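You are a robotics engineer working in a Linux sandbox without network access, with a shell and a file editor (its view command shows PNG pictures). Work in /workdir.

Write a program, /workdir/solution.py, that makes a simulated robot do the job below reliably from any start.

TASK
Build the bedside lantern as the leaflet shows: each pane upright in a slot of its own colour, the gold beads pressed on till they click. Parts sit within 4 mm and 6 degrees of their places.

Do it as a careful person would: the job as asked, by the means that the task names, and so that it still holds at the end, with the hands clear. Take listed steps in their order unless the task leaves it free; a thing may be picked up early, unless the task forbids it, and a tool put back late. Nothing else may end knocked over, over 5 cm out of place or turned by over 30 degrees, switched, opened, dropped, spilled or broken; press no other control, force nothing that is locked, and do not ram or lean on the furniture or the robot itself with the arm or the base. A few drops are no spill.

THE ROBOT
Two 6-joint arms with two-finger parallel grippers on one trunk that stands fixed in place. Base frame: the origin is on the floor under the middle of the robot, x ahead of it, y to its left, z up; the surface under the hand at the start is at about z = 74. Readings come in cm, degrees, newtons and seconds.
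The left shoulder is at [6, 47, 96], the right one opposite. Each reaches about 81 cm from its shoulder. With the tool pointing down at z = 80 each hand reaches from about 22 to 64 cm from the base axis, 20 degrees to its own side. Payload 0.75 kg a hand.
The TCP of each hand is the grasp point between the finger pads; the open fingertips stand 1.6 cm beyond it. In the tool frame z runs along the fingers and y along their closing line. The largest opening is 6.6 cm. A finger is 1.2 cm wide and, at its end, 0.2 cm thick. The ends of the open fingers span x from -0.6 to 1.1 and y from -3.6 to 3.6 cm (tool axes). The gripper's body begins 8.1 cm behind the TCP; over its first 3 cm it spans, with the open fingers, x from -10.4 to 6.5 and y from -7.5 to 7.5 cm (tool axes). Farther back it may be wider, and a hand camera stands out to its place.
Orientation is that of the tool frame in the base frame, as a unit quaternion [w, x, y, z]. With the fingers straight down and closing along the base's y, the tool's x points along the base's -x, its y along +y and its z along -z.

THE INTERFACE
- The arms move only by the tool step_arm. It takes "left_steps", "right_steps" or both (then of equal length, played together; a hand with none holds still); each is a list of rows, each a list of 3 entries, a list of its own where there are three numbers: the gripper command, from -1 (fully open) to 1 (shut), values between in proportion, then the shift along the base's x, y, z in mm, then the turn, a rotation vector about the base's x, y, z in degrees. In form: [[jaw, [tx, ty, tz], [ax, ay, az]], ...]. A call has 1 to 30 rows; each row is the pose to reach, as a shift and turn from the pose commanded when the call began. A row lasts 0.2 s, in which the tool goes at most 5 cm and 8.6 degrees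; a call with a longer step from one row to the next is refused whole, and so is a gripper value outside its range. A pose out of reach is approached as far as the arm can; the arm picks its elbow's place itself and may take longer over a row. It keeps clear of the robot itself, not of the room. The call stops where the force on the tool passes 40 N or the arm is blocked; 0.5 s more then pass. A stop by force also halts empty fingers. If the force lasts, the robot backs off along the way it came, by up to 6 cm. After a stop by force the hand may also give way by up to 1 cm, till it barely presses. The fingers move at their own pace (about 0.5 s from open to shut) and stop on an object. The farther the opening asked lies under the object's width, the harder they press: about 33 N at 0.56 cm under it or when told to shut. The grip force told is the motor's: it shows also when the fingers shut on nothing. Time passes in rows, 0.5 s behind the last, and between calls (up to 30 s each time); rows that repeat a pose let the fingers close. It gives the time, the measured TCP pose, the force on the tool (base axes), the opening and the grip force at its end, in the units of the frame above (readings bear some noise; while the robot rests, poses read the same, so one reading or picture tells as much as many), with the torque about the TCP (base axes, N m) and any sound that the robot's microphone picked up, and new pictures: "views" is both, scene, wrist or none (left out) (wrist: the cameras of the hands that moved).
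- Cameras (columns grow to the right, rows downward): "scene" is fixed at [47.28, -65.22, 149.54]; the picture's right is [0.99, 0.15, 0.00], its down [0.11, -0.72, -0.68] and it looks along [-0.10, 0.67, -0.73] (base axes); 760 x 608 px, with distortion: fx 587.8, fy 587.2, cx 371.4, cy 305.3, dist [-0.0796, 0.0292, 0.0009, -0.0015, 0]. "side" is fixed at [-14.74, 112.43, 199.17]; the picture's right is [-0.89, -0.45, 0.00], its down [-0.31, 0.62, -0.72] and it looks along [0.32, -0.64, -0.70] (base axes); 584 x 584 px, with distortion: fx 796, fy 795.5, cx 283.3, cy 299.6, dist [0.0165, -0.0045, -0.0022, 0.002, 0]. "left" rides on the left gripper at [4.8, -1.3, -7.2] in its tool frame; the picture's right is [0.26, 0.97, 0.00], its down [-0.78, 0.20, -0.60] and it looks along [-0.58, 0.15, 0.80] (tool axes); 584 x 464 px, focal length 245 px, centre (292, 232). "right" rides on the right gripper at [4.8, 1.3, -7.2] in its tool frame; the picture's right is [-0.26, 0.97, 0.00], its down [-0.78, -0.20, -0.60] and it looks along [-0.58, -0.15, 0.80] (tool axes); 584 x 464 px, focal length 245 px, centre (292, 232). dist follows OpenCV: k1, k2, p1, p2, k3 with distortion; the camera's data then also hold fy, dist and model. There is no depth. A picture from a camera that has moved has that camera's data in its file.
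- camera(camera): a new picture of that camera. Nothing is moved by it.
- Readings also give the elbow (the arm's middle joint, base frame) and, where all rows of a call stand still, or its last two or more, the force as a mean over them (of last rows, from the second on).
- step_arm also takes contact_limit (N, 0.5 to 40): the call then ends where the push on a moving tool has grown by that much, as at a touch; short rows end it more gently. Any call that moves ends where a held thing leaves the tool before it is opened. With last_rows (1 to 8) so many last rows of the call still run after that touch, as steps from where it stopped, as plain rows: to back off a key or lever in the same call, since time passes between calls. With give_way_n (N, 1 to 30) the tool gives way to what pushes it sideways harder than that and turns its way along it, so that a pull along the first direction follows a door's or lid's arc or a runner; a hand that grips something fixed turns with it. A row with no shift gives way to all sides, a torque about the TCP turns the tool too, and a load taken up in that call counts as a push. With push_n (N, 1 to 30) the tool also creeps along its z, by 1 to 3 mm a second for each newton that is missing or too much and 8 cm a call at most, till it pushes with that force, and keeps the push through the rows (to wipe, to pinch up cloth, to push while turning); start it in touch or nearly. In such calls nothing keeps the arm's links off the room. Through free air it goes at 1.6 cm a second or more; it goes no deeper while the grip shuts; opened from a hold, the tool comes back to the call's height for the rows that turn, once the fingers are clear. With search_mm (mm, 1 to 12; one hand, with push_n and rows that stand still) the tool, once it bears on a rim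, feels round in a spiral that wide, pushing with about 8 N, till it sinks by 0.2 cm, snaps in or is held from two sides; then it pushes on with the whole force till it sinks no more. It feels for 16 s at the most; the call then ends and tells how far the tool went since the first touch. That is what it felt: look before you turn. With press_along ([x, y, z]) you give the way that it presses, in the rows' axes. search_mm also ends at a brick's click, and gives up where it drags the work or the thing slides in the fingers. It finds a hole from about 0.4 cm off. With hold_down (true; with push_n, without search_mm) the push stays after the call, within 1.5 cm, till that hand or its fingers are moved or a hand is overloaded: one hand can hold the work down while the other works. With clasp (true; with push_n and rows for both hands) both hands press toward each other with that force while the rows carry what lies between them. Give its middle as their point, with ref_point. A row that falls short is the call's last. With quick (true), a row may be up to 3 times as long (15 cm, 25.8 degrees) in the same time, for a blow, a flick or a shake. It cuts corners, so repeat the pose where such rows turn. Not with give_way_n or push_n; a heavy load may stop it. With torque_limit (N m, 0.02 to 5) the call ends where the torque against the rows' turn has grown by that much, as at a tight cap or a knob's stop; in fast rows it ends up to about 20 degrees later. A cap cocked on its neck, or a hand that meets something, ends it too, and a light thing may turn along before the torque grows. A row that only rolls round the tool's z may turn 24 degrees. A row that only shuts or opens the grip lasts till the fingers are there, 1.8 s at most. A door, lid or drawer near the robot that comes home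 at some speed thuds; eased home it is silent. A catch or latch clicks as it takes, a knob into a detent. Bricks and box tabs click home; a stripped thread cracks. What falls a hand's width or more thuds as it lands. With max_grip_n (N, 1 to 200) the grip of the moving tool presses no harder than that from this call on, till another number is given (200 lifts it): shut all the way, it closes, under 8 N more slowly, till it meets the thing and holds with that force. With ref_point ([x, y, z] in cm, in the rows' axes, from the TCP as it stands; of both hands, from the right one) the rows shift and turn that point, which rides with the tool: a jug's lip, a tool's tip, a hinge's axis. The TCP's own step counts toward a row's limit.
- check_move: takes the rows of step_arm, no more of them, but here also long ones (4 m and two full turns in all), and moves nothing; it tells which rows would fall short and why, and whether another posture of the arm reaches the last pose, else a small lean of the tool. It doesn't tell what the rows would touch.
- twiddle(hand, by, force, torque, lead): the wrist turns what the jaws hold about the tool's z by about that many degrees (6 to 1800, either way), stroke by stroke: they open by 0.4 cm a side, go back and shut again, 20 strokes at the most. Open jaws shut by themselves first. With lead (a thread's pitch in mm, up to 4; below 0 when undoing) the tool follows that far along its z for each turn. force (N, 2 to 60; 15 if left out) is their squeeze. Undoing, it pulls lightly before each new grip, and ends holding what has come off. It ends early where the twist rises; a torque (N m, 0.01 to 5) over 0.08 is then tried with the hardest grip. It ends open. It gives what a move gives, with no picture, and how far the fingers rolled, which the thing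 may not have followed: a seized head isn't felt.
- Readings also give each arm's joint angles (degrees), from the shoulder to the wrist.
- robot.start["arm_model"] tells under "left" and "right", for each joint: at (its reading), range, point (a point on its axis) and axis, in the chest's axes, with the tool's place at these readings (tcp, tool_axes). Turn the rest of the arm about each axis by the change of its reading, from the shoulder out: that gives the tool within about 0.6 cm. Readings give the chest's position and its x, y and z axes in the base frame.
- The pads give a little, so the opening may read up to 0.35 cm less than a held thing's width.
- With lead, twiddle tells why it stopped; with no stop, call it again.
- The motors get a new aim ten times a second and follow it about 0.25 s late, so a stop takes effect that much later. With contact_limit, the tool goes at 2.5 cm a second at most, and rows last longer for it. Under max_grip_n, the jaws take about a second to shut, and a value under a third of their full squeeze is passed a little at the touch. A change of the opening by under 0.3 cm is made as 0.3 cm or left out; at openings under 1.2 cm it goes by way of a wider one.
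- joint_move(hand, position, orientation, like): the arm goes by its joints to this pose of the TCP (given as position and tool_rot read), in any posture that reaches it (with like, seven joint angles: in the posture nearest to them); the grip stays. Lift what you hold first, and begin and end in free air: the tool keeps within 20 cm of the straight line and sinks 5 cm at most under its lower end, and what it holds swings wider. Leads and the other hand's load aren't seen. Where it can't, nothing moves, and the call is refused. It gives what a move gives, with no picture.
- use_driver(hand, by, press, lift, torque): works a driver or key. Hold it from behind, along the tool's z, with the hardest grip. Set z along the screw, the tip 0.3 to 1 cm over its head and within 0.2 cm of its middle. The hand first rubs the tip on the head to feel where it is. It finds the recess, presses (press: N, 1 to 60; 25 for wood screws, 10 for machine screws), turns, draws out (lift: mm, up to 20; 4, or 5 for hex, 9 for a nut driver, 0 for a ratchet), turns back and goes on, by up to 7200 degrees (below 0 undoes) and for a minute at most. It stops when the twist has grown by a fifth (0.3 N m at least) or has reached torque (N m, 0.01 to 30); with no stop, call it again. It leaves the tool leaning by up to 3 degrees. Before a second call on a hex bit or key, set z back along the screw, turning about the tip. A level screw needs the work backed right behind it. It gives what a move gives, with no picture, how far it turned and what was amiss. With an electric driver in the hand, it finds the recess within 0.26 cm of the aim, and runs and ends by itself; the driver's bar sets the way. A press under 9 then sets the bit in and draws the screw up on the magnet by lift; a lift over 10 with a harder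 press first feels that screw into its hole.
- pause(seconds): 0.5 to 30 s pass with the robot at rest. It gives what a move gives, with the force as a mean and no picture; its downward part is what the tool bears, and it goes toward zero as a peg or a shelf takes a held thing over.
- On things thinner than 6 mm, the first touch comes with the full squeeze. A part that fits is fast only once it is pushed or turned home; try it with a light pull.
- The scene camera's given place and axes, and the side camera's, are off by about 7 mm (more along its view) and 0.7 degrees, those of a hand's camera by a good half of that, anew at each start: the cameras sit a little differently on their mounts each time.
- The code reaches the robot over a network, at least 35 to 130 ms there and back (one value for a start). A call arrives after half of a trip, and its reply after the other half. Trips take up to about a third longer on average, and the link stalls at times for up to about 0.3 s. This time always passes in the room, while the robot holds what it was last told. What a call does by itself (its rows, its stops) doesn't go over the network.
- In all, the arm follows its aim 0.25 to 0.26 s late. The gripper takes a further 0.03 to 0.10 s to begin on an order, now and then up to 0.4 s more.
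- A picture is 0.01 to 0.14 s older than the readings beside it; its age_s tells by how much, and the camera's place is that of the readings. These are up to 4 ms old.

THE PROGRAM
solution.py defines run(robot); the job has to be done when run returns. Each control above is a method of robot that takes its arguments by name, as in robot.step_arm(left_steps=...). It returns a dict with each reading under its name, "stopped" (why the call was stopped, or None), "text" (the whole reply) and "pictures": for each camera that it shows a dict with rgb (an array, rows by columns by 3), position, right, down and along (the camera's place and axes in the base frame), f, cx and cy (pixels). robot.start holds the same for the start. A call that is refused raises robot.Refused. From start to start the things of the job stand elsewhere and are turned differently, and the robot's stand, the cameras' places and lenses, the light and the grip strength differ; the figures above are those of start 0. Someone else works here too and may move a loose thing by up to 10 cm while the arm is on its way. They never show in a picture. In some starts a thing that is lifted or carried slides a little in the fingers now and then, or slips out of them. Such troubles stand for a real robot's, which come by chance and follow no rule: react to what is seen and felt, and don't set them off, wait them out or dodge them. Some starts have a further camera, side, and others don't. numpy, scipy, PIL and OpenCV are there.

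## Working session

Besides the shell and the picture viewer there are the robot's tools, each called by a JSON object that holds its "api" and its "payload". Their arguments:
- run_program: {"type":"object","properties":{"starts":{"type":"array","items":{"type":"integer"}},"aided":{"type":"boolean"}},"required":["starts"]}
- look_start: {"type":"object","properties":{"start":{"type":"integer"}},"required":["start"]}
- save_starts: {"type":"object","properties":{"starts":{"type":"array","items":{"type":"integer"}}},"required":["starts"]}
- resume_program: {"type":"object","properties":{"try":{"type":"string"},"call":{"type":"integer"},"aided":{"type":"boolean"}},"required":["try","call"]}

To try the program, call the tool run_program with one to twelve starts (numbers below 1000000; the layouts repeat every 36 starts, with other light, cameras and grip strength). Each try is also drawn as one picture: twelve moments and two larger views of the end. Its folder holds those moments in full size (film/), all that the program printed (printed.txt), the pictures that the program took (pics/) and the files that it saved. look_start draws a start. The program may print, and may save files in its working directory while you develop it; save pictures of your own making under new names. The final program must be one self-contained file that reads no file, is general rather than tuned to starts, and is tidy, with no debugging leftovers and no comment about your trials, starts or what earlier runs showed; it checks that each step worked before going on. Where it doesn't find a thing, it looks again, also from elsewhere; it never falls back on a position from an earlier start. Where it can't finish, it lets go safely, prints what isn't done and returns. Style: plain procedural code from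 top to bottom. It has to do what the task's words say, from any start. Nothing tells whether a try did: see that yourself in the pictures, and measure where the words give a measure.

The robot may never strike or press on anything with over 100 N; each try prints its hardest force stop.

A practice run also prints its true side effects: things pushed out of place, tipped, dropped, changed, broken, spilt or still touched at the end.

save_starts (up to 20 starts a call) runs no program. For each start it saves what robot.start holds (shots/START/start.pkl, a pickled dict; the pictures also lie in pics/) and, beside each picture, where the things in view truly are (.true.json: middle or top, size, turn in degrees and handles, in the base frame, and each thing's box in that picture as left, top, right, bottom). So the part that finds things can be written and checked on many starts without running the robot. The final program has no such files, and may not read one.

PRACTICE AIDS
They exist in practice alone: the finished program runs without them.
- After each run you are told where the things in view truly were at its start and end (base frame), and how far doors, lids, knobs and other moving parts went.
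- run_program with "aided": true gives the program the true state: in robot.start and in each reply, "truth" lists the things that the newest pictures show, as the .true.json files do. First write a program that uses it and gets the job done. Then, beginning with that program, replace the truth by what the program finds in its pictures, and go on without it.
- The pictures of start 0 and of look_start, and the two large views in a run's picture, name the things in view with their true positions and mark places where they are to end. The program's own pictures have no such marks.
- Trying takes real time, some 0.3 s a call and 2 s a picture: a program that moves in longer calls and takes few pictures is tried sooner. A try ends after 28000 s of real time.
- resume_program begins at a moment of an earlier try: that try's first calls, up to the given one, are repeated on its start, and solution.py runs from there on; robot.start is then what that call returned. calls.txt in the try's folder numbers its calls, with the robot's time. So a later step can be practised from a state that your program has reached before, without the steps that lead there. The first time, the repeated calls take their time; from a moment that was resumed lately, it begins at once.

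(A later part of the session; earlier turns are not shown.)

```bash
cd /workdir && cat src/j_skills.py
```

```text
# ---------------------------------------------------------------- taking and placing

HOVER = 0.5
RELEASE = {"pane": 0.4, "bead": 0.6}  # lowering ends this high: a pane lands more squarely by itself, a bead has to be pressed
STIFFNESS = np.array([300.0, 490, 360, 230, 230, 230])  # N cm for each degree between a joint and its command


def clear_the_line(world, hand, line):
    """Parks the other hand if it stands in the way of these tool poses; returns the points that this arm sweeps."""
    swept, other = loaded_points(world, hand, joints_for(world, hand, line), WIDEST), OTHER[hand]
    if clearance(swept, loaded_points(world, other, world[other]["joints"])).min() < 3.7:
        park(world, other)
    return swept


def lose(world, name):
    """Notes that a thing is no longer in the hand or at its place."""
    set_frame(world, name, "board", relative(world, name, "board"), np.zeros(6), known=False, seat=None)
    for hand in HANDS:
        if world[hand]["holds"] == name:
            world[hand]["holds"] = None


def check_grip(world, hand):
    name, width = world[hand]["holds"], world[hand]["grip"]["width"]
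    if not max(width - 0.6, 0.15) < world[hand]["gap"] < width + 0.5:
        lose(world, name)
        raise RuntimeError(f"the {world['frames'][name]['kind']} is not in the fingers")


def grasp(world, hand, name, grip):
    """Comes down on a part and grips it; returns how far the hand must rise before it can travel."""
    kind, start = world["frames"][name]["kind"], placed(world, name)
    cost, rise = stances(world, height_maps(world, [name]), hand, kind, start, grip["tools"], grip["opening"])
    tool, rise = grip["tools"][cost.argmin()], max(rise[cost.argmin()], 5.0)
    line = shift(np.linspace(0, rise, 4)[:, None] * UP) @ start @ tool
    clear_the_line(world, hand, line)
    set_fingers(world, hand, grip["opening"])
    travel(world, hand, joints_for(world, hand, line[-1]))
    for height, leeway in ((4.0, 0.3), (0.0, 0.1)):
        glide(world, hand, shift(height * UP) @ placed(world, name) @ tool)
        allow_slip(world, name, leeway)
        fit = look(world, hand, [name]).get(name)
        if poor(fit) or name in missing(world):
            world["frames"][name]["known"] = False
            raise RuntimeError(f"the {kind} is not where it was")
        change = untwist(inverse(start) @ placed(world, name))
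        if np.linalg.norm(change[:3]) > 0.8 or np.linalg.norm(change[3:]) > 15:
            raise RuntimeError(f"the {kind} lies otherwise than it seemed")
    settle(world, hand, placed(world, name) @ tool, apply(inverse(tool), grip["point"]), 0.12)
    set_fingers(world, hand, 0)
    pads = placed(world, hand) @ shift(apply(inverse(tool), grip["point"]))
    ideal = placed(world, hand) @ inverse(tool)
    askew = untwist(inverse(pads) @ placed(world, name) @ inverse(ideal) @ pads) * (1, 0, 1, 0, 1, 0)
    held = inverse(placed(world, hand)) @ pads @ twist(askew) @ inverse(pads) @ ideal
    set_frame(world, name, hand, held, spread(0.04, 0.5), seat=None, fast=False, clicked=False)
    world[hand].update(holds=name, grip=grip, tried=[])
    check_grip(world, hand)
    return rise


def bind(world, hand, place):
    """Notes that the held part belongs in the place where it is, turned as it is."""
    name = world[hand]["holds"]
    yaw = heading((inverse(seat_pose(world, place)) @ placed(world, name))[:3, 0])
    world[hand].update(place=place, turn=turn("z", yaw - wrap(yaw, kind_of(world, name)["period"])))


def pull_out(world, hand, height):
    """Rights a part that is held in its seat, where it would wedge if it leant, and raises it slowly."""
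    glide(world, hand, tool_at(world, hand, 0.1), 0.3)
    glide(world, hand, tool_at(world, hand, height), 0.3)


def take(world, hand, name, grip):
    """Grips a part and lifts it clear, making sure that the plinth does not come up with it."""
    place = world["frames"][name]["seat"]
    rise = grasp(world, hand, name, grip)
    if place and place["depth"]:
        bind(world, hand, place)
        pull_out(world, hand, place["depth"] + 0.3)
        if place["parent"] == "plinth" and amiss(look(world, hand).get("plinth"), 40):
            glide(world, hand, tool_at(world, hand, 0.1), 0.3)
            let_go(world, hand, rise, [hand], False, 0.3)
            raise RuntimeError("the part sticks in the plinth")
        rise -= place["depth"] + 0.3
    glide(world, hand, shift(rise * UP) @ placed(world, hand))
    see_load(world, hand, 0.25)


def see_load(world, hand, slip):
    """Checks that the part is still held and measures how it sits in the fingers."""
    check_grip(world, hand)
    allow_slip(world, world[hand]["holds"], slip)
    look(world, hand)


def foot(world, hand):
    """The foot of the held part, in the hand's frame."""
    return relative(world, world[hand]["holds"], hand)[:3, 3]


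def tool_at(world, hand, height):
    """The tool's pose when the held part is this high over the place that it is bound for."""
    arm = world[hand]
    return shift(height * UP) @ seat_pose(world, arm["place"]) @ arm["turn"] @ relative(world, hand, arm["holds"])


def check_course(world, hand, planned):
    """Raises if the held part or its place has shifted so far that the way must be planned anew."""
    change = untwist(inverse(planned) @ tool_at(world, hand, 0))
    if "plinth" in lost(world) or np.linalg.norm(change[:3]) > 1.2 or np.linalg.norm(change[3:]) > 8:
        raise RuntimeError("the part or its place has shifted")


def post_watcher(world, hand, swept):
    """Takes the other hand's camera to where it sees the held part go into its seat, across the fingers' plane."""
    name, place = world[hand]["holds"], world[hand]["place"]
    hover = tool_at(world, hand, place["depth"] + HOVER)
    heights = place["depth"] + HOVER + np.linspace(0, 2 * middle_of(world, name)[2], 5)
    points = seat_pose(world, place)[:3, 3] + np.outer(heights, UP)
    wish = (heading(hover[:3, 1]) + np.array([0, 180]), 30, 17, 0)
    return go_and_see(world, OTHER[hand], points[1], wish, points, other_bodies(world, name) + [(GRIPPER_SHAPE, hover)], swept)


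def aim(world, hand, cameras, planned):
    """Brings the held part's foot over the mouth of its seat, looking and correcting by turns."""
    place = world[hand]["place"]
    height = place["depth"] + HOVER
    glide(world, hand, tool_at(world, hand, height))
    for _ in range(3):
        settle(world, hand, tool_at(world, hand, height), foot(world, hand), place["slack"])
        check_grip(world, hand)
        allow_slip(world, world[hand]["holds"], 0.02)
        for camera in cameras:
            look(world, camera)
        check_course(world, hand, planned)
        if settle(world, hand, tool_at(world, hand, height), foot(world, hand), place["slack"], 0) < 1.3 * place["slack"]:
            break


def lower(world, hand, end):
    """Lowers the part in steps until its foot is this high over its seat; returns whether it went that far."""
    depth, point = world[hand]["place"]["depth"], foot(world, hand)
    for height in np.linspace(max(depth - 0.1, end), end, int((depth - end) / 0.65) + 2):
        glide(world, hand, tool_at(world, hand, height), 0.4)
        miss = apply(placed(world, hand), point) - apply(tool_at(world, hand, height), point)
        DEBUG("lower", hand, height, miss)
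        if miss[2] > 0.38 and height + miss[2] > max(end, 0.2) + 0.1:
            return False
    return True


def press(world, hand):
    """Presses straight down, harder and harder, until a click is heard."""
    glide(world, hand, tool_at(world, hand, 0.1), 0.3)
    start, point, force = solve_joints(world[hand]["command"]), foot(world, hand), 0
    slopes = motion(world, hand)[:, world["frames"][hand + " joints"]["slot"]]
    lever = np.degrees(slopes[2] + np.radians(np.cross(slopes[3:].T, apply(placed(world, hand), point))[:, 2]))
    while not world["frames"][world[hand]["holds"]]["clicked"] and force < 30:
        force += 3
        play(world, hand, [start - force * lever / STIFFNESS] * 2)
        DEBUG("press", hand, force, apply(placed(world, hand), point) - apply(tool_at(world, hand, 0), point))
    play(world, hand, [start - 0.5 * force * lever / STIFFNESS, start])


def let_go(world, hand, rise, cameras, fast, plinth_slip=0.05):
    """Opens the fingers, takes the hand up, and checks that the part has stayed."""
    arm = world[hand]
    name, place = arm["holds"], arm["place"]
    set_fingers(world, hand, arm["grip"]["opening"])
    arm["holds"] = None
    set_frame(world, name, place["parent"], place["pose"] @ arm["turn"], spread((0.05, 0.08, 0.07), (1.0, 2.5, 0.5)),
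              seat=place, fast=fast, shunned=0)
    allow_slip(world, "plinth", plinth_slip)
    glide(world, hand, shift(max(rise - place["depth"], 4) * UP) @ placed(world, hand))
    fits = [look(world, camera, [name]).get(name) for camera in cameras]
    DEBUG("put", name, place)
    if not any(map(good, fits)) and any(map(poor, fits)):
        world["frames"][name]["known"] = False
        raise RuntimeError(f"the {world['frames'][name]['kind']} did not stay in its place")


def put(world, hand, place, final):
    """Carries the held part to a place, lowers it in under the eyes of both hands' cameras and lets go."""
    name = world[hand]["holds"]
    kind, depth = world["frames"][name]["kind"], place["depth"]
    cost, rise, turns = load_stances(world, height_maps(world), hand, place)
    world[hand].update(place=place, turn=turns[cost.argmin()])
    rise, entry = rise[cost.argmin()], seat_entry(world, place)
    line = shift(np.linspace(0, 1, 4)[:, None] * (entry + rise * UP)) @ tool_at(world, hand, 0)
    swept = clear_the_line(world, hand, line)
    travel(world, hand, joints_for(world, hand, line[-1]))
    cameras = [hand, OTHER[hand]] if depth and post_watcher(world, hand, swept) else [hand]
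    allow_slip(world, "plinth", 0.1)
    see_load(world, hand, 0.25)
    look(world, cameras[-1])
    check_course(world, hand, line[0])
    glide(world, hand, shift(0.4 * entry) @ tool_at(world, hand, depth + HOVER + 0.8))
    for _ in range(4):
        aim(world, hand, cameras, line[0])
        if lower(world, hand, RELEASE.get(kind.split()[-1], -0.1) if depth else -0.1):
            if kind == "bead" and final:
                press(world, hand)
            return let_go(world, hand, rise, cameras, final)
        print(f"The {kind} met the rim; aiming again.")
        allow_slip(world, name, 0.15)
        allow_slip(world, "plinth", 0.05)
    glide(world, hand, shift(entry) @ tool_at(world, hand, rise))
    world["frames"][name]["evidence"] = 0
    raise RuntimeError(f"the {kind} does not go in")


def mend(world, hand, name, grip):
    """Takes hold of a part in its seat, and presses it again if it is a bead or lets it down upright if it is a pane."""
    frame = world["frames"][name]
    place = frame["seat"]
    rise = grasp(world, hand, name, grip)
    bind(world, hand, place)
    try:
        if frame["kind"] == "bead":
            press(world, hand)
        else:
            pull_out(world, hand, RELEASE["pane"])
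            settle(world, hand, tool_at(world, hand, RELEASE["pane"]), np.zeros(3), 0.12)
    finally:
        let_go(world, hand, rise, [hand], True)


def drag_plinth(world, hand, grip, by):
    """Slides the plinth over the board, holding it by a socket."""
    rise = grasp(world, hand, "plinth", grip)
    try:
        glide(world, hand, shift(by) @ placed(world, hand), 0.4)
    finally:
        world[hand].update(place=seat("board", relative(world, "plinth", "board")), turn=np.eye(4))
        let_go(world, hand, rise, [hand], False, 0.4)
```

```bash
cd /workdir && cat src/a_base.py src/b_solid.py src/d_kit.py src/e_arm.py
```

```text
"""Builds the bedside lantern: candle, six panes, six posts, roof, six beads.

The program keeps a model of the kit and of its own arms, matches the model's edges to every picture it takes, and
plans each grip and each path in that model. Lengths are in cm, angles in degrees.
"""
import cv2
import numpy as np
from scipy.spatial import ConvexHull, cKDTree
from scipy.spatial.transform import Rotation

cv2.setNumThreads(1)

# ---------------------------------------------------------------- poses (4 x 4 matrices, or stacks of them)

UP = np.array([0.0, 0.0, 1.0])


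def unit(v):
    return v / np.maximum(np.linalg.norm(v, axis=-1, keepdims=True), 1e-9)


def pose(axes, origin):
    T = np.zeros(np.broadcast_shapes(np.shape(axes)[:-2], np.shape(origin)[:-1]) + (4, 4))
    T[..., :3, :3], T[..., :3, 3], T[..., 3, 3] = axes, origin, 1
    return T


def shift(x, y=None, z=0.0):
    return pose(np.eye(3), x if y is None else np.stack(np.broadcast_arrays(x, y, z), axis=-1))


def turn(axis, degrees):
    i, j = {"x": (1, 2), "y": (2, 0), "z": (0, 1)}[axis]
    T = shift(np.zeros(np.shape(degrees) + (3,)))
    T[..., i, i] = T[..., j, j] = np.cos(np.radians(degrees))
    T[..., j, i] = np.sin(np.radians(degrees))
    T[..., i, j] = -T[..., j, i]
    return T


def inverse(T):
    return pose(T[..., :3, :3].swapaxes(-1, -2), -(T[..., None, :3, 3] @ T[..., :3, :3])[..., 0, :])


def apply(T, points):
    origin = T[..., :3, 3] if np.ndim(points) == 1 else T[..., None, :3, 3]
    return np.asarray(points, float) @ T[..., :3, :3].swapaxes(-1, -2) + origin


def twist(v):
    """Pose from a shift and a rotation vector."""
    v = np.array(v, float)
    return pose(Rotation.from_rotvec(v[..., 3:], degrees=True).as_matrix(), v[..., :3])


def untwist(T):
    return np.concatenate([T[..., :3, 3], Rotation.from_matrix(T[..., :3, :3]).as_rotvec(degrees=True)], axis=-1)


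def carry_over(T):
    """Matrix that takes a small twist in the frame T to the same motion in T's parent frame."""
    axes = T[:3, :3]
    return np.block([[axes, np.radians(np.cross(T[:3, 3], axes.T).T)], [np.zeros((3, 3)), axes]])


def heading(v):
    return np.degrees(np.arctan2(v[..., 1], v[..., 0]))


def wrap(degrees, period=360.0):
    return (degrees + period / 2) % period - period / 2


def angle_between(a, b):
    return np.degrees(np.arccos(np.clip(unit(a) @ unit(b), -1, 1)))


# ---------------------------------------------------------------- convex solids

def solid(points, colour, edges=True):
    """Convex hull of the points, with its planes and, if asked, the edges that pictures are matched to."""
    points = np.asarray(points, float)
    hull = ConvexHull(points)
    face = np.repeat(np.arange(len(hull.simplices)), 3)
    corner = np.tile(np.arange(3), len(hull.simplices))
    other = hull.neighbors.ravel()
    bend = np.sum(hull.equations[face, :3] * hull.equations[other, :3], axis=1)
    keep = (face < other) & (bend < 0.9999) & edges
    face, corner, other = face[keep], corner[keep], other[keep]
    ends = np.stack([hull.simplices[face, (corner + 1) % 3], hull.simplices[face, (corner + 2) % 3]], axis=1)
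    middle = (points.min(0) + points.max(0)) / 2
    return {"points": points, "colour": np.array(colour, float), "planes": np.unique(hull.equations.round(5), axis=0),
            "ends": ends, "sides": np.stack([hull.equations[face], hull.equations[other]], axis=1),
            "sharp": bend[keep] < 0.8, "middle": middle, "radius": np.linalg.norm(points - middle, axis=1).max()}


def lathe(profile, sides=24):
    """Points of a round body about z from (radius, height) pairs; with six sides the radius is that of the corners."""
    a = np.radians((np.arange(sides) + 0.5) * 360 / sides)
    grow = 1.0 if sides == 6 else 1 + (1 - np.cos(np.pi / sides)) * 2 / 3
    return np.concatenate([np.stack([r * grow * np.cos(a), r * grow * np.sin(a), np.full(sides, z)], 1)
                           for r, z in profile])


def box(xs, ys, zs):
    return np.array([(x, y, z) for x in xs for y in ys for z in zs], float)


def shape(solids):
    """Solids gathered into one body, with their edges in common arrays."""
    first = np.cumsum([0] + [len(s["points"]) for s in solids])
    body = {key: np.concatenate([s[key] for s in solids]) for key in ("points", "sides", "sharp")}
    body["ends"] = np.concatenate([s["ends"] + k for s, k in zip(solids, first)])
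    body["owner"] = np.concatenate([np.full(len(s["ends"]), k) for k, s in enumerate(solids)])
    body["middles"] = np.array([s["middle"] for s in solids])
    body["radii"] = np.array([s["radius"] for s in solids])
    body["solids"] = solids
    return body


def cast(bodies, eye, rays):
    """First hit of each unit ray on a list of (shape, pose): distance, body number, solid number and shaded colour."""
    near = np.full(len(rays), 1e-4)
    which, part = np.full(len(rays), -1), np.full(len(rays), -1)
    colour = np.full((len(rays), 3), (150.0, 125.0, 100.0))
    for b, (body, T) in enumerate(bodies):
        origin, local = apply(inverse(T), eye), rays @ T[:3, :3]
        to = body["middles"] - origin
        tangent = np.sum(to * to, axis=1) - body["radii"] ** 2
        inside = to @ local.T > np.where(tangent > 0, np.sqrt(np.abs(tangent)), -1e9)[:, None]
        for k in np.flatnonzero(inside.any(1)):
            planes, index = body["solids"][k]["planes"], np.flatnonzero(inside[k])
            gap = planes[:, :3] @ origin + planes[:, 3]
            front = gap > 0
            if not front.any():
                continue
            nearness = (planes[:, :3] / (-gap[:, None] + 1e-12)) @ local[index].T
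            enter = nearness[front].min(0)
            hit = (enter > nearness[~front].max(0, initial=0)) & (enter > near[index])
            index = index[hit]
            rise = planes[front][nearness[front][:, hit].argmin(0), :3] @ T[2, :3]
            near[index], which[index], part[index] = enter[hit], b, k
            colour[index] = body["solids"][k]["colour"] * (0.62 + 0.38 * np.maximum(rise[:, None], -0.3))
    return 1 / near, which, part, colour


# ---------------------------------------------------------------- the kit; each part's origin is the middle of its foot

WOOD, STAND, CLOTH, WAX = (150, 110, 70), (105, 72, 42), (184, 161, 135), (222, 196, 158)
RED, BRASS, GOLD, DARK, GREY = (108, 49, 35), (175, 115, 35), (150, 100, 22), (36, 13, 3), (45, 42, 40)
FRAME = {"blue": (70, 97, 148), "orange": (220, 117, 45), "green": (88, 130, 65)}
WINDOW = {"blue": (190, 200, 205), "orange": (255, 195, 120), "green": (205, 215, 140)}
TABLE_HEIGHT, BOARD_THICKNESS = 74.0, 0.6
BOARD_X, BOARD_Y = (-19.97, 12.86), (-41.8, 41.8)
DECK, SOCKET_RIM, RING_RIM, SHOULDER_HEIGHT, POST_HEIGHT, EAVES, BEAD_LENGTH = 2.02, 3.75, 2.73, 11.77, 14.1, 0.52, 2.37
CORNERS = turn("z", 30 + 60 * np.arange(6)) @ shift(7.793, 0)
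SIDES = turn("z", 60 * np.arange(6)) @ shift(6.751, 0)
SIDE_COLOURS = ["blue", "orange", "green"] * 2
POST_STANDS = shift(-13.0, -15 - 4.4 * np.arange(6))
PANE_STANDS = shift(np.repeat([-9.5, 5.5], 3), np.tile([18.0, 27.0, 36.0], 2))
STAND_COLOURS = ["orange", "blue", "green", "blue", "green", "orange"]


def mouth(T, radius, height, colour):
    """The opening of a hole, as a thin disc on the surface."""
    return solid(apply(T, lathe([(radius, height - 0.01), (radius, height + 0.01)])), colour)


def board_shape():
    """The board with its stands and pegs, the table under it and the room that the leaflet takes behind it."""
    solids = [solid(box(BOARD_X, BOARD_Y, (-BOARD_THICKNESS, 0)), WOOD),
              solid(box((-24, 45), (-58, 58), (-4, -BOARD_THICKNESS)), CLOTH, edges=False)]
    solids += [solid(box((x, x + 6), (-24, 24), (-BOARD_THICKNESS, z)), CLOTH, edges=False) for x, z in ((17, 11), (23, 22), (29, 32))]
    solids += [solid(apply(T, lathe([(1.18, 0), (1.18, 1.68)], 16)), STAND) for T in POST_STANDS]
    solids += [solid(apply(T, box((-0.68, 0.68), (-2.3, 2.3), (0, 1.2))), STAND) for T in PANE_STANDS]
    solids += [solid(lathe([(0.28, 0), (0.28, 0.6)], 8) + (-14.5, y, 0), STAND, edges=False) for y in range(-10, 11, 4)]
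    return shape(solids)


def plinth_shape():
    solids = [solid(lathe([(9.64, 0.5), (9.75, 0.72), (9.75, 1.8), (9.64, DECK)], 6), RED),
              solid(lathe([(2.324, DECK), (2.324, RING_RIM)], 32), BRASS), mouth(np.eye(4), 1.978, RING_RIM, RED)]
    for corner, side, colour in zip(CORNERS, SIDES, SIDE_COLOURS):
        solids += [solid(apply(corner, lathe([(0.937, DECK), (0.937, SOCKET_RIM)])), BRASS),
                   mouth(corner, 0.614, SOCKET_RIM, DARK)]
        solids += [solid(apply(side, box((0.285 * s, 0.692 * s), (-2.29, 2.29), (DECK, 3.19))), FRAME[colour])
                   for s in (-1, 1)]
    return shape(solids)


def candle_shape():
    return shape([solid(lathe([(1.896, 0), (1.896, 4.96)], 32), WAX),
                  solid(lathe([(0.2, 4.96), (0.4, 5.8), (0.08, 6.8)], 12), (225, 145, 50))])


def pane_shape(colour):
    return shape([solid(box((-0.259, 0.259), (-2.816, 2.816), (0, 11.53)), FRAME[colour]),
                  solid(box((-0.265, 0.265), (-2.453, 2.453), (3.2, 11.167)), WINDOW[colour]),
                  solid(box((-0.265, 0.265), (-2.453, 2.453), (2.6, 3.2)), WINDOW[colour], edges=False)])


def post_shape():
    return shape([solid(lathe([(0.41, 0), (0.565, 0.12), (0.565, 1.77)]), RED),
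                  solid(lathe([(0.825, 1.77), (0.825, SHOULDER_HEIGHT)]), RED),
                  solid(lathe([(0.335, SHOULDER_HEIGHT), (0.335, 13.59), (0.147, POST_HEIGHT)], 16), RED)])


def roof_shape():
    solids = [solid(lathe(profile, 6), RED) for profile in
              ([(9.574, 0), (9.574, EAVES)], [(6.22, EAVES), (3.13, 1.52)], [(3.13, 1.52), (1.17, 3.21)])]
    solids.append(solid(lathe([(1.087, 3.21), (1.087, 5.14), (0.59, 5.65)]), BRASS))
    return shape(solids + [mouth(corner, 0.457, EAVES, DARK) for corner in CORNERS])


def bead_shape():
    return shape([solid(lathe([(0.78, 0), (0.875, 0.2), (0.875, 1.63), (0.8, 1.94), (0.55, BEAD_LENGTH)]), GOLD),
                  mouth(np.eye(4), 0.375, 0, DARK)])


def lying(height, middle):
    """A part on its side with its middle over the origin."""
    return shift(-middle, 0, height) @ turn("y", 90)


# period: the turn about its own axis after which a part looks the same; rests: the ways it can lie on a flat top
KINDS = {
    "board": {"shape": board_shape(), "colour": WOOD, "period": 360, "rests": [np.eye(4)]},
    "plinth": {"shape": plinth_shape(), "colour": RED, "period": 180, "rests": [np.eye(4)]},
    "candle": {"shape": candle_shape(), "colour": WAX, "period": 15, "rests": [np.eye(4), lying(1.9, 2.5)]},
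    "post": {"shape": post_shape(), "colour": RED, "period": 15, "rests": [lying(0.825, 6.8)]},
    "roof": {"shape": roof_shape(), "colour": RED, "period": 60, "rests": [np.eye(4)]},
    "bead": {"shape": bead_shape(), "colour": GOLD, "period": 15, "rests": [lying(0.875, 1.15), np.eye(4)]},
    **{colour + " pane": {"shape": pane_shape(colour), "colour": FRAME[colour], "period": 180, "rests": [lying(0.26, 5.8)]}
       for colour in FRAME}}


# ---------------------------------------------------------------- the arms

HANDS = ("left", "right")
OTHER = {"left": "right", "right": "left"}
SHOULDER = {"left": np.array([6.0, 47.0, 96.0]), "right": np.array([6.0, -47.0, 96.0])}
ELBOW_OFFSET, UPPER_ARM, FOREARM, WRIST = 5.955, 30.0, 30.0, 19.97
JOINT_AXES = "zyyzyz"
LINKS = shift(np.array([[0, 0, 0], [0, 0, 0], [ELBOW_OFFSET, 0, UPPER_ARM], [0, 0, FOREARM], [0, 0, 0], [0, 0, 0]], float))
JOINT_LOW, JOINT_HIGH = np.array([-100, -60, 24, -135, 10, -165]), np.array([100, 68.5, 145, 135, 120, 165])
JOINT_LEEWAY = np.array([8, 1.5, 8, 20, 5, 8])  # how far a correction may go past the limits that plans keep to
FINGERS_DOWN = turn("y", 180)
WIDEST = 6.6

FINGER = np.vstack([box((-0.17, 0.83), (0, 0.13), (1.65,)), box((-2.6, 2.3), (0.6, 2.6), (-4.6, -7.1))])
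GRIPPER_BOXES = [((-1.75, 1.6), (-7.5, 7.5), (-9.6, -7.1)), ((-11.8, 0), (-2.6, 2.6), (-15, -10.3)),
                 ((-2.7, 2.7), (-2.7, 2.7), (-22, -9.6)), ((2, 6.6), (-2.5, 2.5), (-10.3, -7.6))]
FINGER_SHAPES = [shape([solid(FINGER * (1, side, 1), GREY, edges=False)]) for side in (1, -1)]
GRIPPER_SHAPE = shape([solid(box(*b), GREY, edges=False) for b in GRIPPER_BOXES])
LINK_SHAPE = shape([solid(box((-3.5, 3.5), (-3.5, 3.5), (-3, FOREARM)), GREY, edges=False)])
ROBOT_DECK = shape([solid(box((-20, 18.5), (-65, 65), (78, 84.5)), GREY, edges=False)])


def chain(joints):
    """The frames of the six joints and of the tool, from the shoulder."""
    frames, T = [], np.eye(4)
    for k, axis in enumerate(JOINT_AXES):
        T = T @ LINKS[k] @ turn(axis, joints[..., k])
        frames.append(T)
    return frames + [T @ shift(0, 0, WRIST)]


def solve_joints(T):
    """Joint angles, elbow up, for tool poses given from the shoulder; an arm that is too short comes out straight."""
    wrist = T[..., :3, 3] - WRIST * T[..., :3, 2]
    upper, lean = np.hypot(ELBOW_OFFSET, UPPER_ARM), np.arctan2(ELBOW_OFFSET, UPPER_ARM)
    bend = np.arccos(np.clip((np.sum(wrist ** 2, axis=-1) - upper ** 2 - FOREARM ** 2) / (2 * upper * FOREARM), -1, 1))
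    slope = np.arctan2(np.hypot(wrist[..., 0], wrist[..., 1]), wrist[..., 2])
    shoulder = np.degrees(slope - np.arctan2(FOREARM * np.sin(bend), upper + FOREARM * np.cos(bend)) - lean)
    waist, elbow = heading(wrist), np.degrees(bend + lean)
    M = turn("y", -shoulder - elbow) @ turn("z", -waist) @ T
    return np.stack([waist, shoulder, elbow, heading(M[..., :2, 2]), np.degrees(np.arccos(np.clip(M[..., 2, 2], -1, 1))),
                     np.degrees(np.arctan2(M[..., 2, 1], -M[..., 2, 0]))], axis=-1)


def within_limits(joints, leeway=0):
    return np.all((joints > JOINT_LOW - leeway) & (joints < JOINT_HIGH + leeway), axis=-1)
```

```bash
cd /workdir && cat src/f_model.py src/c_edges.py
```

```text
# ---------------------------------------------------------------- the model: frames whose errors are estimated together

def spread(lengths, angles):
    return np.concatenate([np.broadcast_to(lengths, 3), np.broadcast_to(angles, 3)])


SWAY = spread(0.05, 0.12)


def set_frame(world, name, parent, T, doubt, **facts):
    """Hangs a frame, new or not, on a parent; doubt is the spread of its pose, about its own axes."""
    if name not in world["frames"]:
        count = len(world["error"])
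        world["frames"][name] = {"slot": slice(count, count + 6), "seat": None, "fast": False, "sightings": 0, "misses": 0,
                                 "evidence": 0, "inspections": 0, "clicked": False, "mendings": 0, "shunned": 0}
        world["error"], world["cov"] = np.pad(world["error"], (0, 6)), np.pad(world["cov"], (0, 6))
    frame = world["frames"][name]
    frame.update(parent=parent, pose=T, **facts)
    world["error"][frame["slot"]] = world["cov"][frame["slot"]] = world["cov"][:, frame["slot"]] = 0
    world["cov"][frame["slot"], frame["slot"]] = np.diag(np.square(doubt))


def add_doubt(world, name, doubt, pivot=None):
    """Allows for a further motion of a frame, about the axes of the pivot (a pose in the room) if there is one."""
    slot = world["frames"][name]["slot"]
    root = np.diag(doubt) if pivot is None else carry_over(inverse(placed(world, name)) @ pivot) * doubt
    world["cov"][slot, slot] += root @ root.T


def arm_frames(world, hand, joints):
    """Where the joints and the tool truly are when the joints read like this."""
    offsets = world["error"][world["frames"][hand + " joints"]["slot"]]
    base = placed(world, hand + " base")
    return [base @ T for T in chain(joints + offsets)]


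def joints_for(world, hand, T):
    """The joint readings at which the tool truly has this pose."""
    sway, offsets = (world["error"][world["frames"][name]["slot"]] for name in (hand, hand + " joints"))
    return solve_joints(inverse(placed(world, hand + " base")) @ T @ inverse(twist(sway))) - offsets


def placed(world, name):
    """The pose of a frame in the room, as best known."""
    if name is None:
        return np.eye(4)
    frame = world["frames"][name]
    above = arm_frames(world, name, world[name]["joints"])[6] if name in HANDS else placed(world, frame["parent"])
    return above @ frame["pose"] @ twist(world["error"][frame["slot"]])


def motion(world, name):
    """How the frame moves in the room (as a twist) for each of the estimated errors."""
    if name is None:
        return np.zeros((6, len(world["error"])))
    frame = world["frames"][name]
    M = motion(world, frame["parent"])
    M[:, frame["slot"]] = carry_over(placed(world, name))
    if name in HANDS:
        joints = zip(arm_frames(world, name, world[name]["joints"]), JOINT_AXES)
        M[:, world["frames"][name + " joints"]["slot"]] = np.transpose(
            [carry_over(T)[:, 3 + "xyz".index(axis)] for T, axis in joints])
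    return M


def things(world, kind=""):
    """Names of the things of a kind whose place is known."""
    return [name for name, frame in world["frames"].items() if frame.get("known") and frame["kind"].endswith(kind)]


def missing(world, kind=""):
    return [name for name, frame in world["frames"].items() if frame.get("known") is False and frame["kind"].endswith(kind)]


def riders(world, base):
    """The things that stand on the board or on the plinth and move with it."""
    return [name for name in things(world) if world["frames"][name]["parent"] in (base, "plinth")]


def occupant(world, place):
    return next((name for name in things(world) if world["frames"][name]["seat"] is place), None)


def kind_of(world, name):
    return KINDS[world["frames"][name]["kind"]]


def middle_of(world, name):
    """The middle of a thing, in its own frame."""
    points = kind_of(world, name)["shape"]["points"]
    return (points.min(0) + points.max(0)) / 2


def centre(world, name):
    """The middle of a thing, in the room."""
    return apply(placed(world, name), middle_of(world, name))


def relative(world, name, other):
    """The pose of a frame as seen from another."""
    return inverse(placed(world, other)) @ placed(world, name)


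def remember(world):
    return world["error"].copy(), world["cov"].copy(), {name: dict(frame) for name, frame in world["frames"].items()}


def restore(world, memory):
    world["error"], world["cov"] = memory[0].copy(), memory[1].copy()
    for name, frame in memory[2].items():
        world["frames"][name].update(frame)


def other_bodies(world, name):
    """The shapes and poses of the known things but one."""
    return [(kind_of(world, other)["shape"], placed(world, other)) for other in things(world) if other != name]


def scenery(world):
    """The names of the known things, and their shapes and poses followed by those of the arms."""
    names, bodies = things(world), other_bodies(world, None)
    for hand in HANDS:
        tool, links = placed(world, hand), arm_frames(world, hand, world[hand]["joints"])
        bodies += [(GRIPPER_SHAPE, tool), (LINK_SHAPE, links[1]), (LINK_SHAPE, links[2])]
        bodies += [(finger, tool @ shift(0, side * world[hand]["gap"] / 2)) for finger, side in zip(FINGER_SHAPES, (1, -1))]
    return names, bodies


def take_readings(world, reply):
    """Notes the arms' readings; the part of a hand's error that comes from play in the joints changes as they move."""
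    for hand in HANDS:
        arm, (w, x, y, z) = world[hand], reply[hand + "_tool_rot"]
        read = pose(Rotation.from_quat([x, y, z, w]).as_matrix(), reply[hand + "_position"] - SHOULDER[hand])
        joints = solve_joints(read)
        moved = np.abs(joints - arm.get("joints", joints)).max()
        if moved > 0.1:
            kept, slot = 0.85 * np.exp(-moved / 20), world["frames"][hand]["slot"]
            world["error"][slot] *= kept
            world["cov"][slot] *= kept
            world["cov"][:, slot] *= kept
            add_doubt(world, hand, SWAY * np.sqrt(1 - kept ** 2))
        arm.update(read=read, joints=joints, gap=reply[hand + "_grip_width"], force=np.array(reply[hand + "_contact_force"]))


def new_world(robot):
    world = {"robot": robot, "frames": {}, "error": np.zeros(0), "cov": np.zeros((0, 0)), "order": [],
             "judged": np.zeros(3), "random": np.random.default_rng(1)}
    for hand in HANDS:
        world[hand] = {"jaw": -1.0, "holds": None}
        set_frame(world, hand + " base", None, shift(SHOULDER[hand]), spread(0.4, 0.6))
        set_frame(world, hand + " joints", None, np.eye(4), (1.2, 1.2, 1.5, 3.0, 2.0, 3.0))
        set_frame(world, hand, hand + " base", np.eye(4), SWAY)
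    take_readings(world, robot.start)
    for hand in HANDS:
        world[hand]["command"] = world[hand]["read"]
    for camera, picture in robot.start["pictures"].items():
        stated = prepare(picture)["stated"]
        if camera in HANDS:
            set_frame(world, camera + " camera", camera, inverse(placed(world, camera)) @ stated, spread(0.35, 0.45))
        else:
            set_frame(world, camera + " camera", None, stated, spread((0.6, 0.6, 1.2), 0.7))
    return world


# ---------------------------------------------------------------- edges in pictures

def tint(rgb):
    """Colours as (brightness, redness, blueness) on a log scale, so that differences do not depend on the light."""
    v = np.log(np.asarray(rgb, np.float32) + 14)
    return np.stack([0.45 * v[..., 1], v[..., 0] - v[..., 1], v[..., 2] - v[..., 1]], axis=-1)


def prepare(picture):
    """A picture without lens distortion, with its pinhole data and its camera's stated pose."""
    rgb, f, centre = picture["rgb"], picture["f"], np.array([picture["cx"], picture["cy"]])
    if "dist" in picture:
        lens = np.array([[f, 0, centre[0]], [0, picture.get("fy", f), centre[1]], [0, 0, 1]])
        pinhole = np.array([[f, 0, centre[0]], [0, f, centre[1]], [0, 0, 1]])
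        rgb = cv2.undistort(rgb, lens, np.array(picture["dist"], float), None, pinhole)
    rgb = cv2.GaussianBlur(rgb.astype(np.float32), (0, 0), 0.55)
    axes = Rotation.from_matrix(np.array([picture["right"], picture["down"], picture["along"]]).T).as_matrix()
    return {"rgb": rgb, "tint": tint(rgb), "f": f, "centre": centre - 0.5, "size": np.array(rgb.shape[1::-1]),
            "stated": pose(axes, picture["position"])}


def project(view, camera, points):
    p = apply(inverse(camera), points)
    return view["centre"] + view["f"] * p[..., :2] / np.maximum(p[..., 2:], 0.05), p[..., 2]


def rays_through(view, camera, pixels):
    flat = (pixels - view["centre"]) / view["f"]
    return unit(np.c_[flat, np.ones(len(flat))] @ camera[:3, :3].T)


def in_picture(view, pixels, border=3):
    return np.all((pixels > border) & (pixels < view["size"] - 1 - border), axis=-1)


def look_up(image, pixels):
    flat = np.ascontiguousarray(pixels.reshape(len(pixels), -1, 2), np.float32)
    return cv2.remap(image, flat, None, cv2.INTER_LINEAR, borderMode=cv2.BORDER_REPLICATE).reshape(*pixels.shape[:-1], -1)


def edge_samples(view, camera, bodies, wanted, spacing=4.0, most=400):
    """Points on the visible edges of the wanted bodies, each with the colours expected on its two sides."""
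    eye, found = camera[:3, 3], []
    for b in wanted:
        body, T = bodies[b]
        facing = body["sides"] @ np.r_[apply(inverse(T), eye), 1] > 0
        edge = np.flatnonzero(np.where(body["sharp"], facing.any(1), facing[:, 0] != facing[:, 1]))
        a, z = apply(T, body["points"])[body["ends"][edge].T]
        count = np.ceil(np.linalg.norm(z - a, axis=1) / 0.15).astype(int)
        i = np.repeat(np.arange(len(edge)), count)
        along = (np.arange(len(i)) - np.repeat(np.cumsum(count) - count, count) + 0.5) / count[i]
        step = ((z - a) / count[:, None])[i]
        points = a[i] + (z - a)[i] * along[:, None]
        pixels, depth = project(view, camera, points)
        tangent = (project(view, camera, points + 0.01 * step)[0] - pixels) * 100
        length = np.cumsum(np.linalg.norm(tangent, axis=1) * (in_picture(view, pixels) & (depth > 2)))
        if len(length) and length[-1] > 0:
            k = np.flatnonzero(np.diff(np.floor(length / max(spacing, length[-1] / most)), prepend=0))
            found.append((np.full(len(k), b), body["owner"][edge[i[k]]], edge[i[k]], along[k], points[k], step[k],
                          pixels[k], unit(tangent[k, ::-1] * [1, -1])))
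    if not sum(len(f[0]) for f in found):
        return None
    s = dict(zip(("body", "part", "edge", "along", "point", "step", "pixel", "normal"), map(np.concatenate, zip(*found))))
    beside = np.concatenate([s["pixel"] - 0.9 * s["normal"], s["pixel"] + 0.9 * s["normal"]])
    distance, which, part, colour = (v.reshape(2, len(s["body"]), -1) for v in
                                     cast(bodies, eye, rays_through(view, camera, beside)))
    own = (which[..., 0] == s["body"]) & (part[..., 0] == s["part"])
    clear = own | (distance[..., 0] > np.linalg.norm(s["point"] - eye, axis=1) - 0.4)
    s["contrast"] = tint(colour[1]) - tint(colour[0])
    s["inner"] = np.where(own[0], -1.0, 1.0)
    s["colour"] = tint(np.where(own[0][:, None], colour[0], colour[1]))
    keep = own.any(0) & clear.all(0) & (np.linalg.norm(s["contrast"], axis=1) > 0.1)
    return {key: v[keep] for key, v in s.items()} if keep.sum() > 3 else None


def likeness(seen, expected):
    """0 to 1: how much a change of colour across an edge is like the expected one."""
    size, due = np.linalg.norm(seen, axis=-1), np.linalg.norm(expected, axis=-1)
    cos = np.maximum(np.sum(seen * expected, axis=-1) / (size * due + 1e-6), 0)
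    return cos ** 2 * np.minimum(size / (0.06 + 0.35 * due), 1) ** 2


def edge_candidates(view, s, reach):
    """For each sample, the offsets (pixels along its normal) of the picture's edges nearby, and their likeness."""
    d = np.arange(-reach - 1.5, reach + 1.6, 0.5)
    line = s["pixel"][:, None] + d[None, :, None] * s["normal"][:, None]
    aside = 0.8 * s["normal"][:, None, ::-1] * [1, -1]
    rgb = (look_up(view["rgb"], line + aside) + look_up(view["rgb"], line - aside)) / 2
    slope = np.linalg.norm(rgb[:, 2:] - rgb[:, :-2], axis=2)
    before, peak, after = slope[:, 1:-3], slope[:, 2:-2], slope[:, 3:-1]
    colours = tint(rgb)
    weight = likeness(colours[:, 6:] - colours[:, :-6], s["contrast"][:, None]) * (peak >= before) * (peak > after)
    weight *= in_picture(view, line[:, 3:-3], 1)
    offset = d[3:-3] + np.clip(0.25 * (after - before) / (2 * peak - before - after + 1e-6), -0.25, 0.25)
    best = np.argsort(-weight, axis=1)[:, :6]
    return np.take_along_axis(offset, best, 1), np.take_along_axis(weight, best, 1)


def edge_scores(view, s, pixels, normals, width):
    """Mean likeness of the picture's edges to the samples, for many trial placings (first axis) of them."""
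    key = ("smooth", width)
    if key not in view:
        view[key] = cv2.GaussianBlur(view["tint"], (0, 0), 0.5 * width)
    seen = look_up(view[key], pixels + width * normals) - look_up(view[key], pixels - width * normals)
    return np.mean(likeness(seen, s["contrast"]) * in_picture(view, pixels), axis=1)
```

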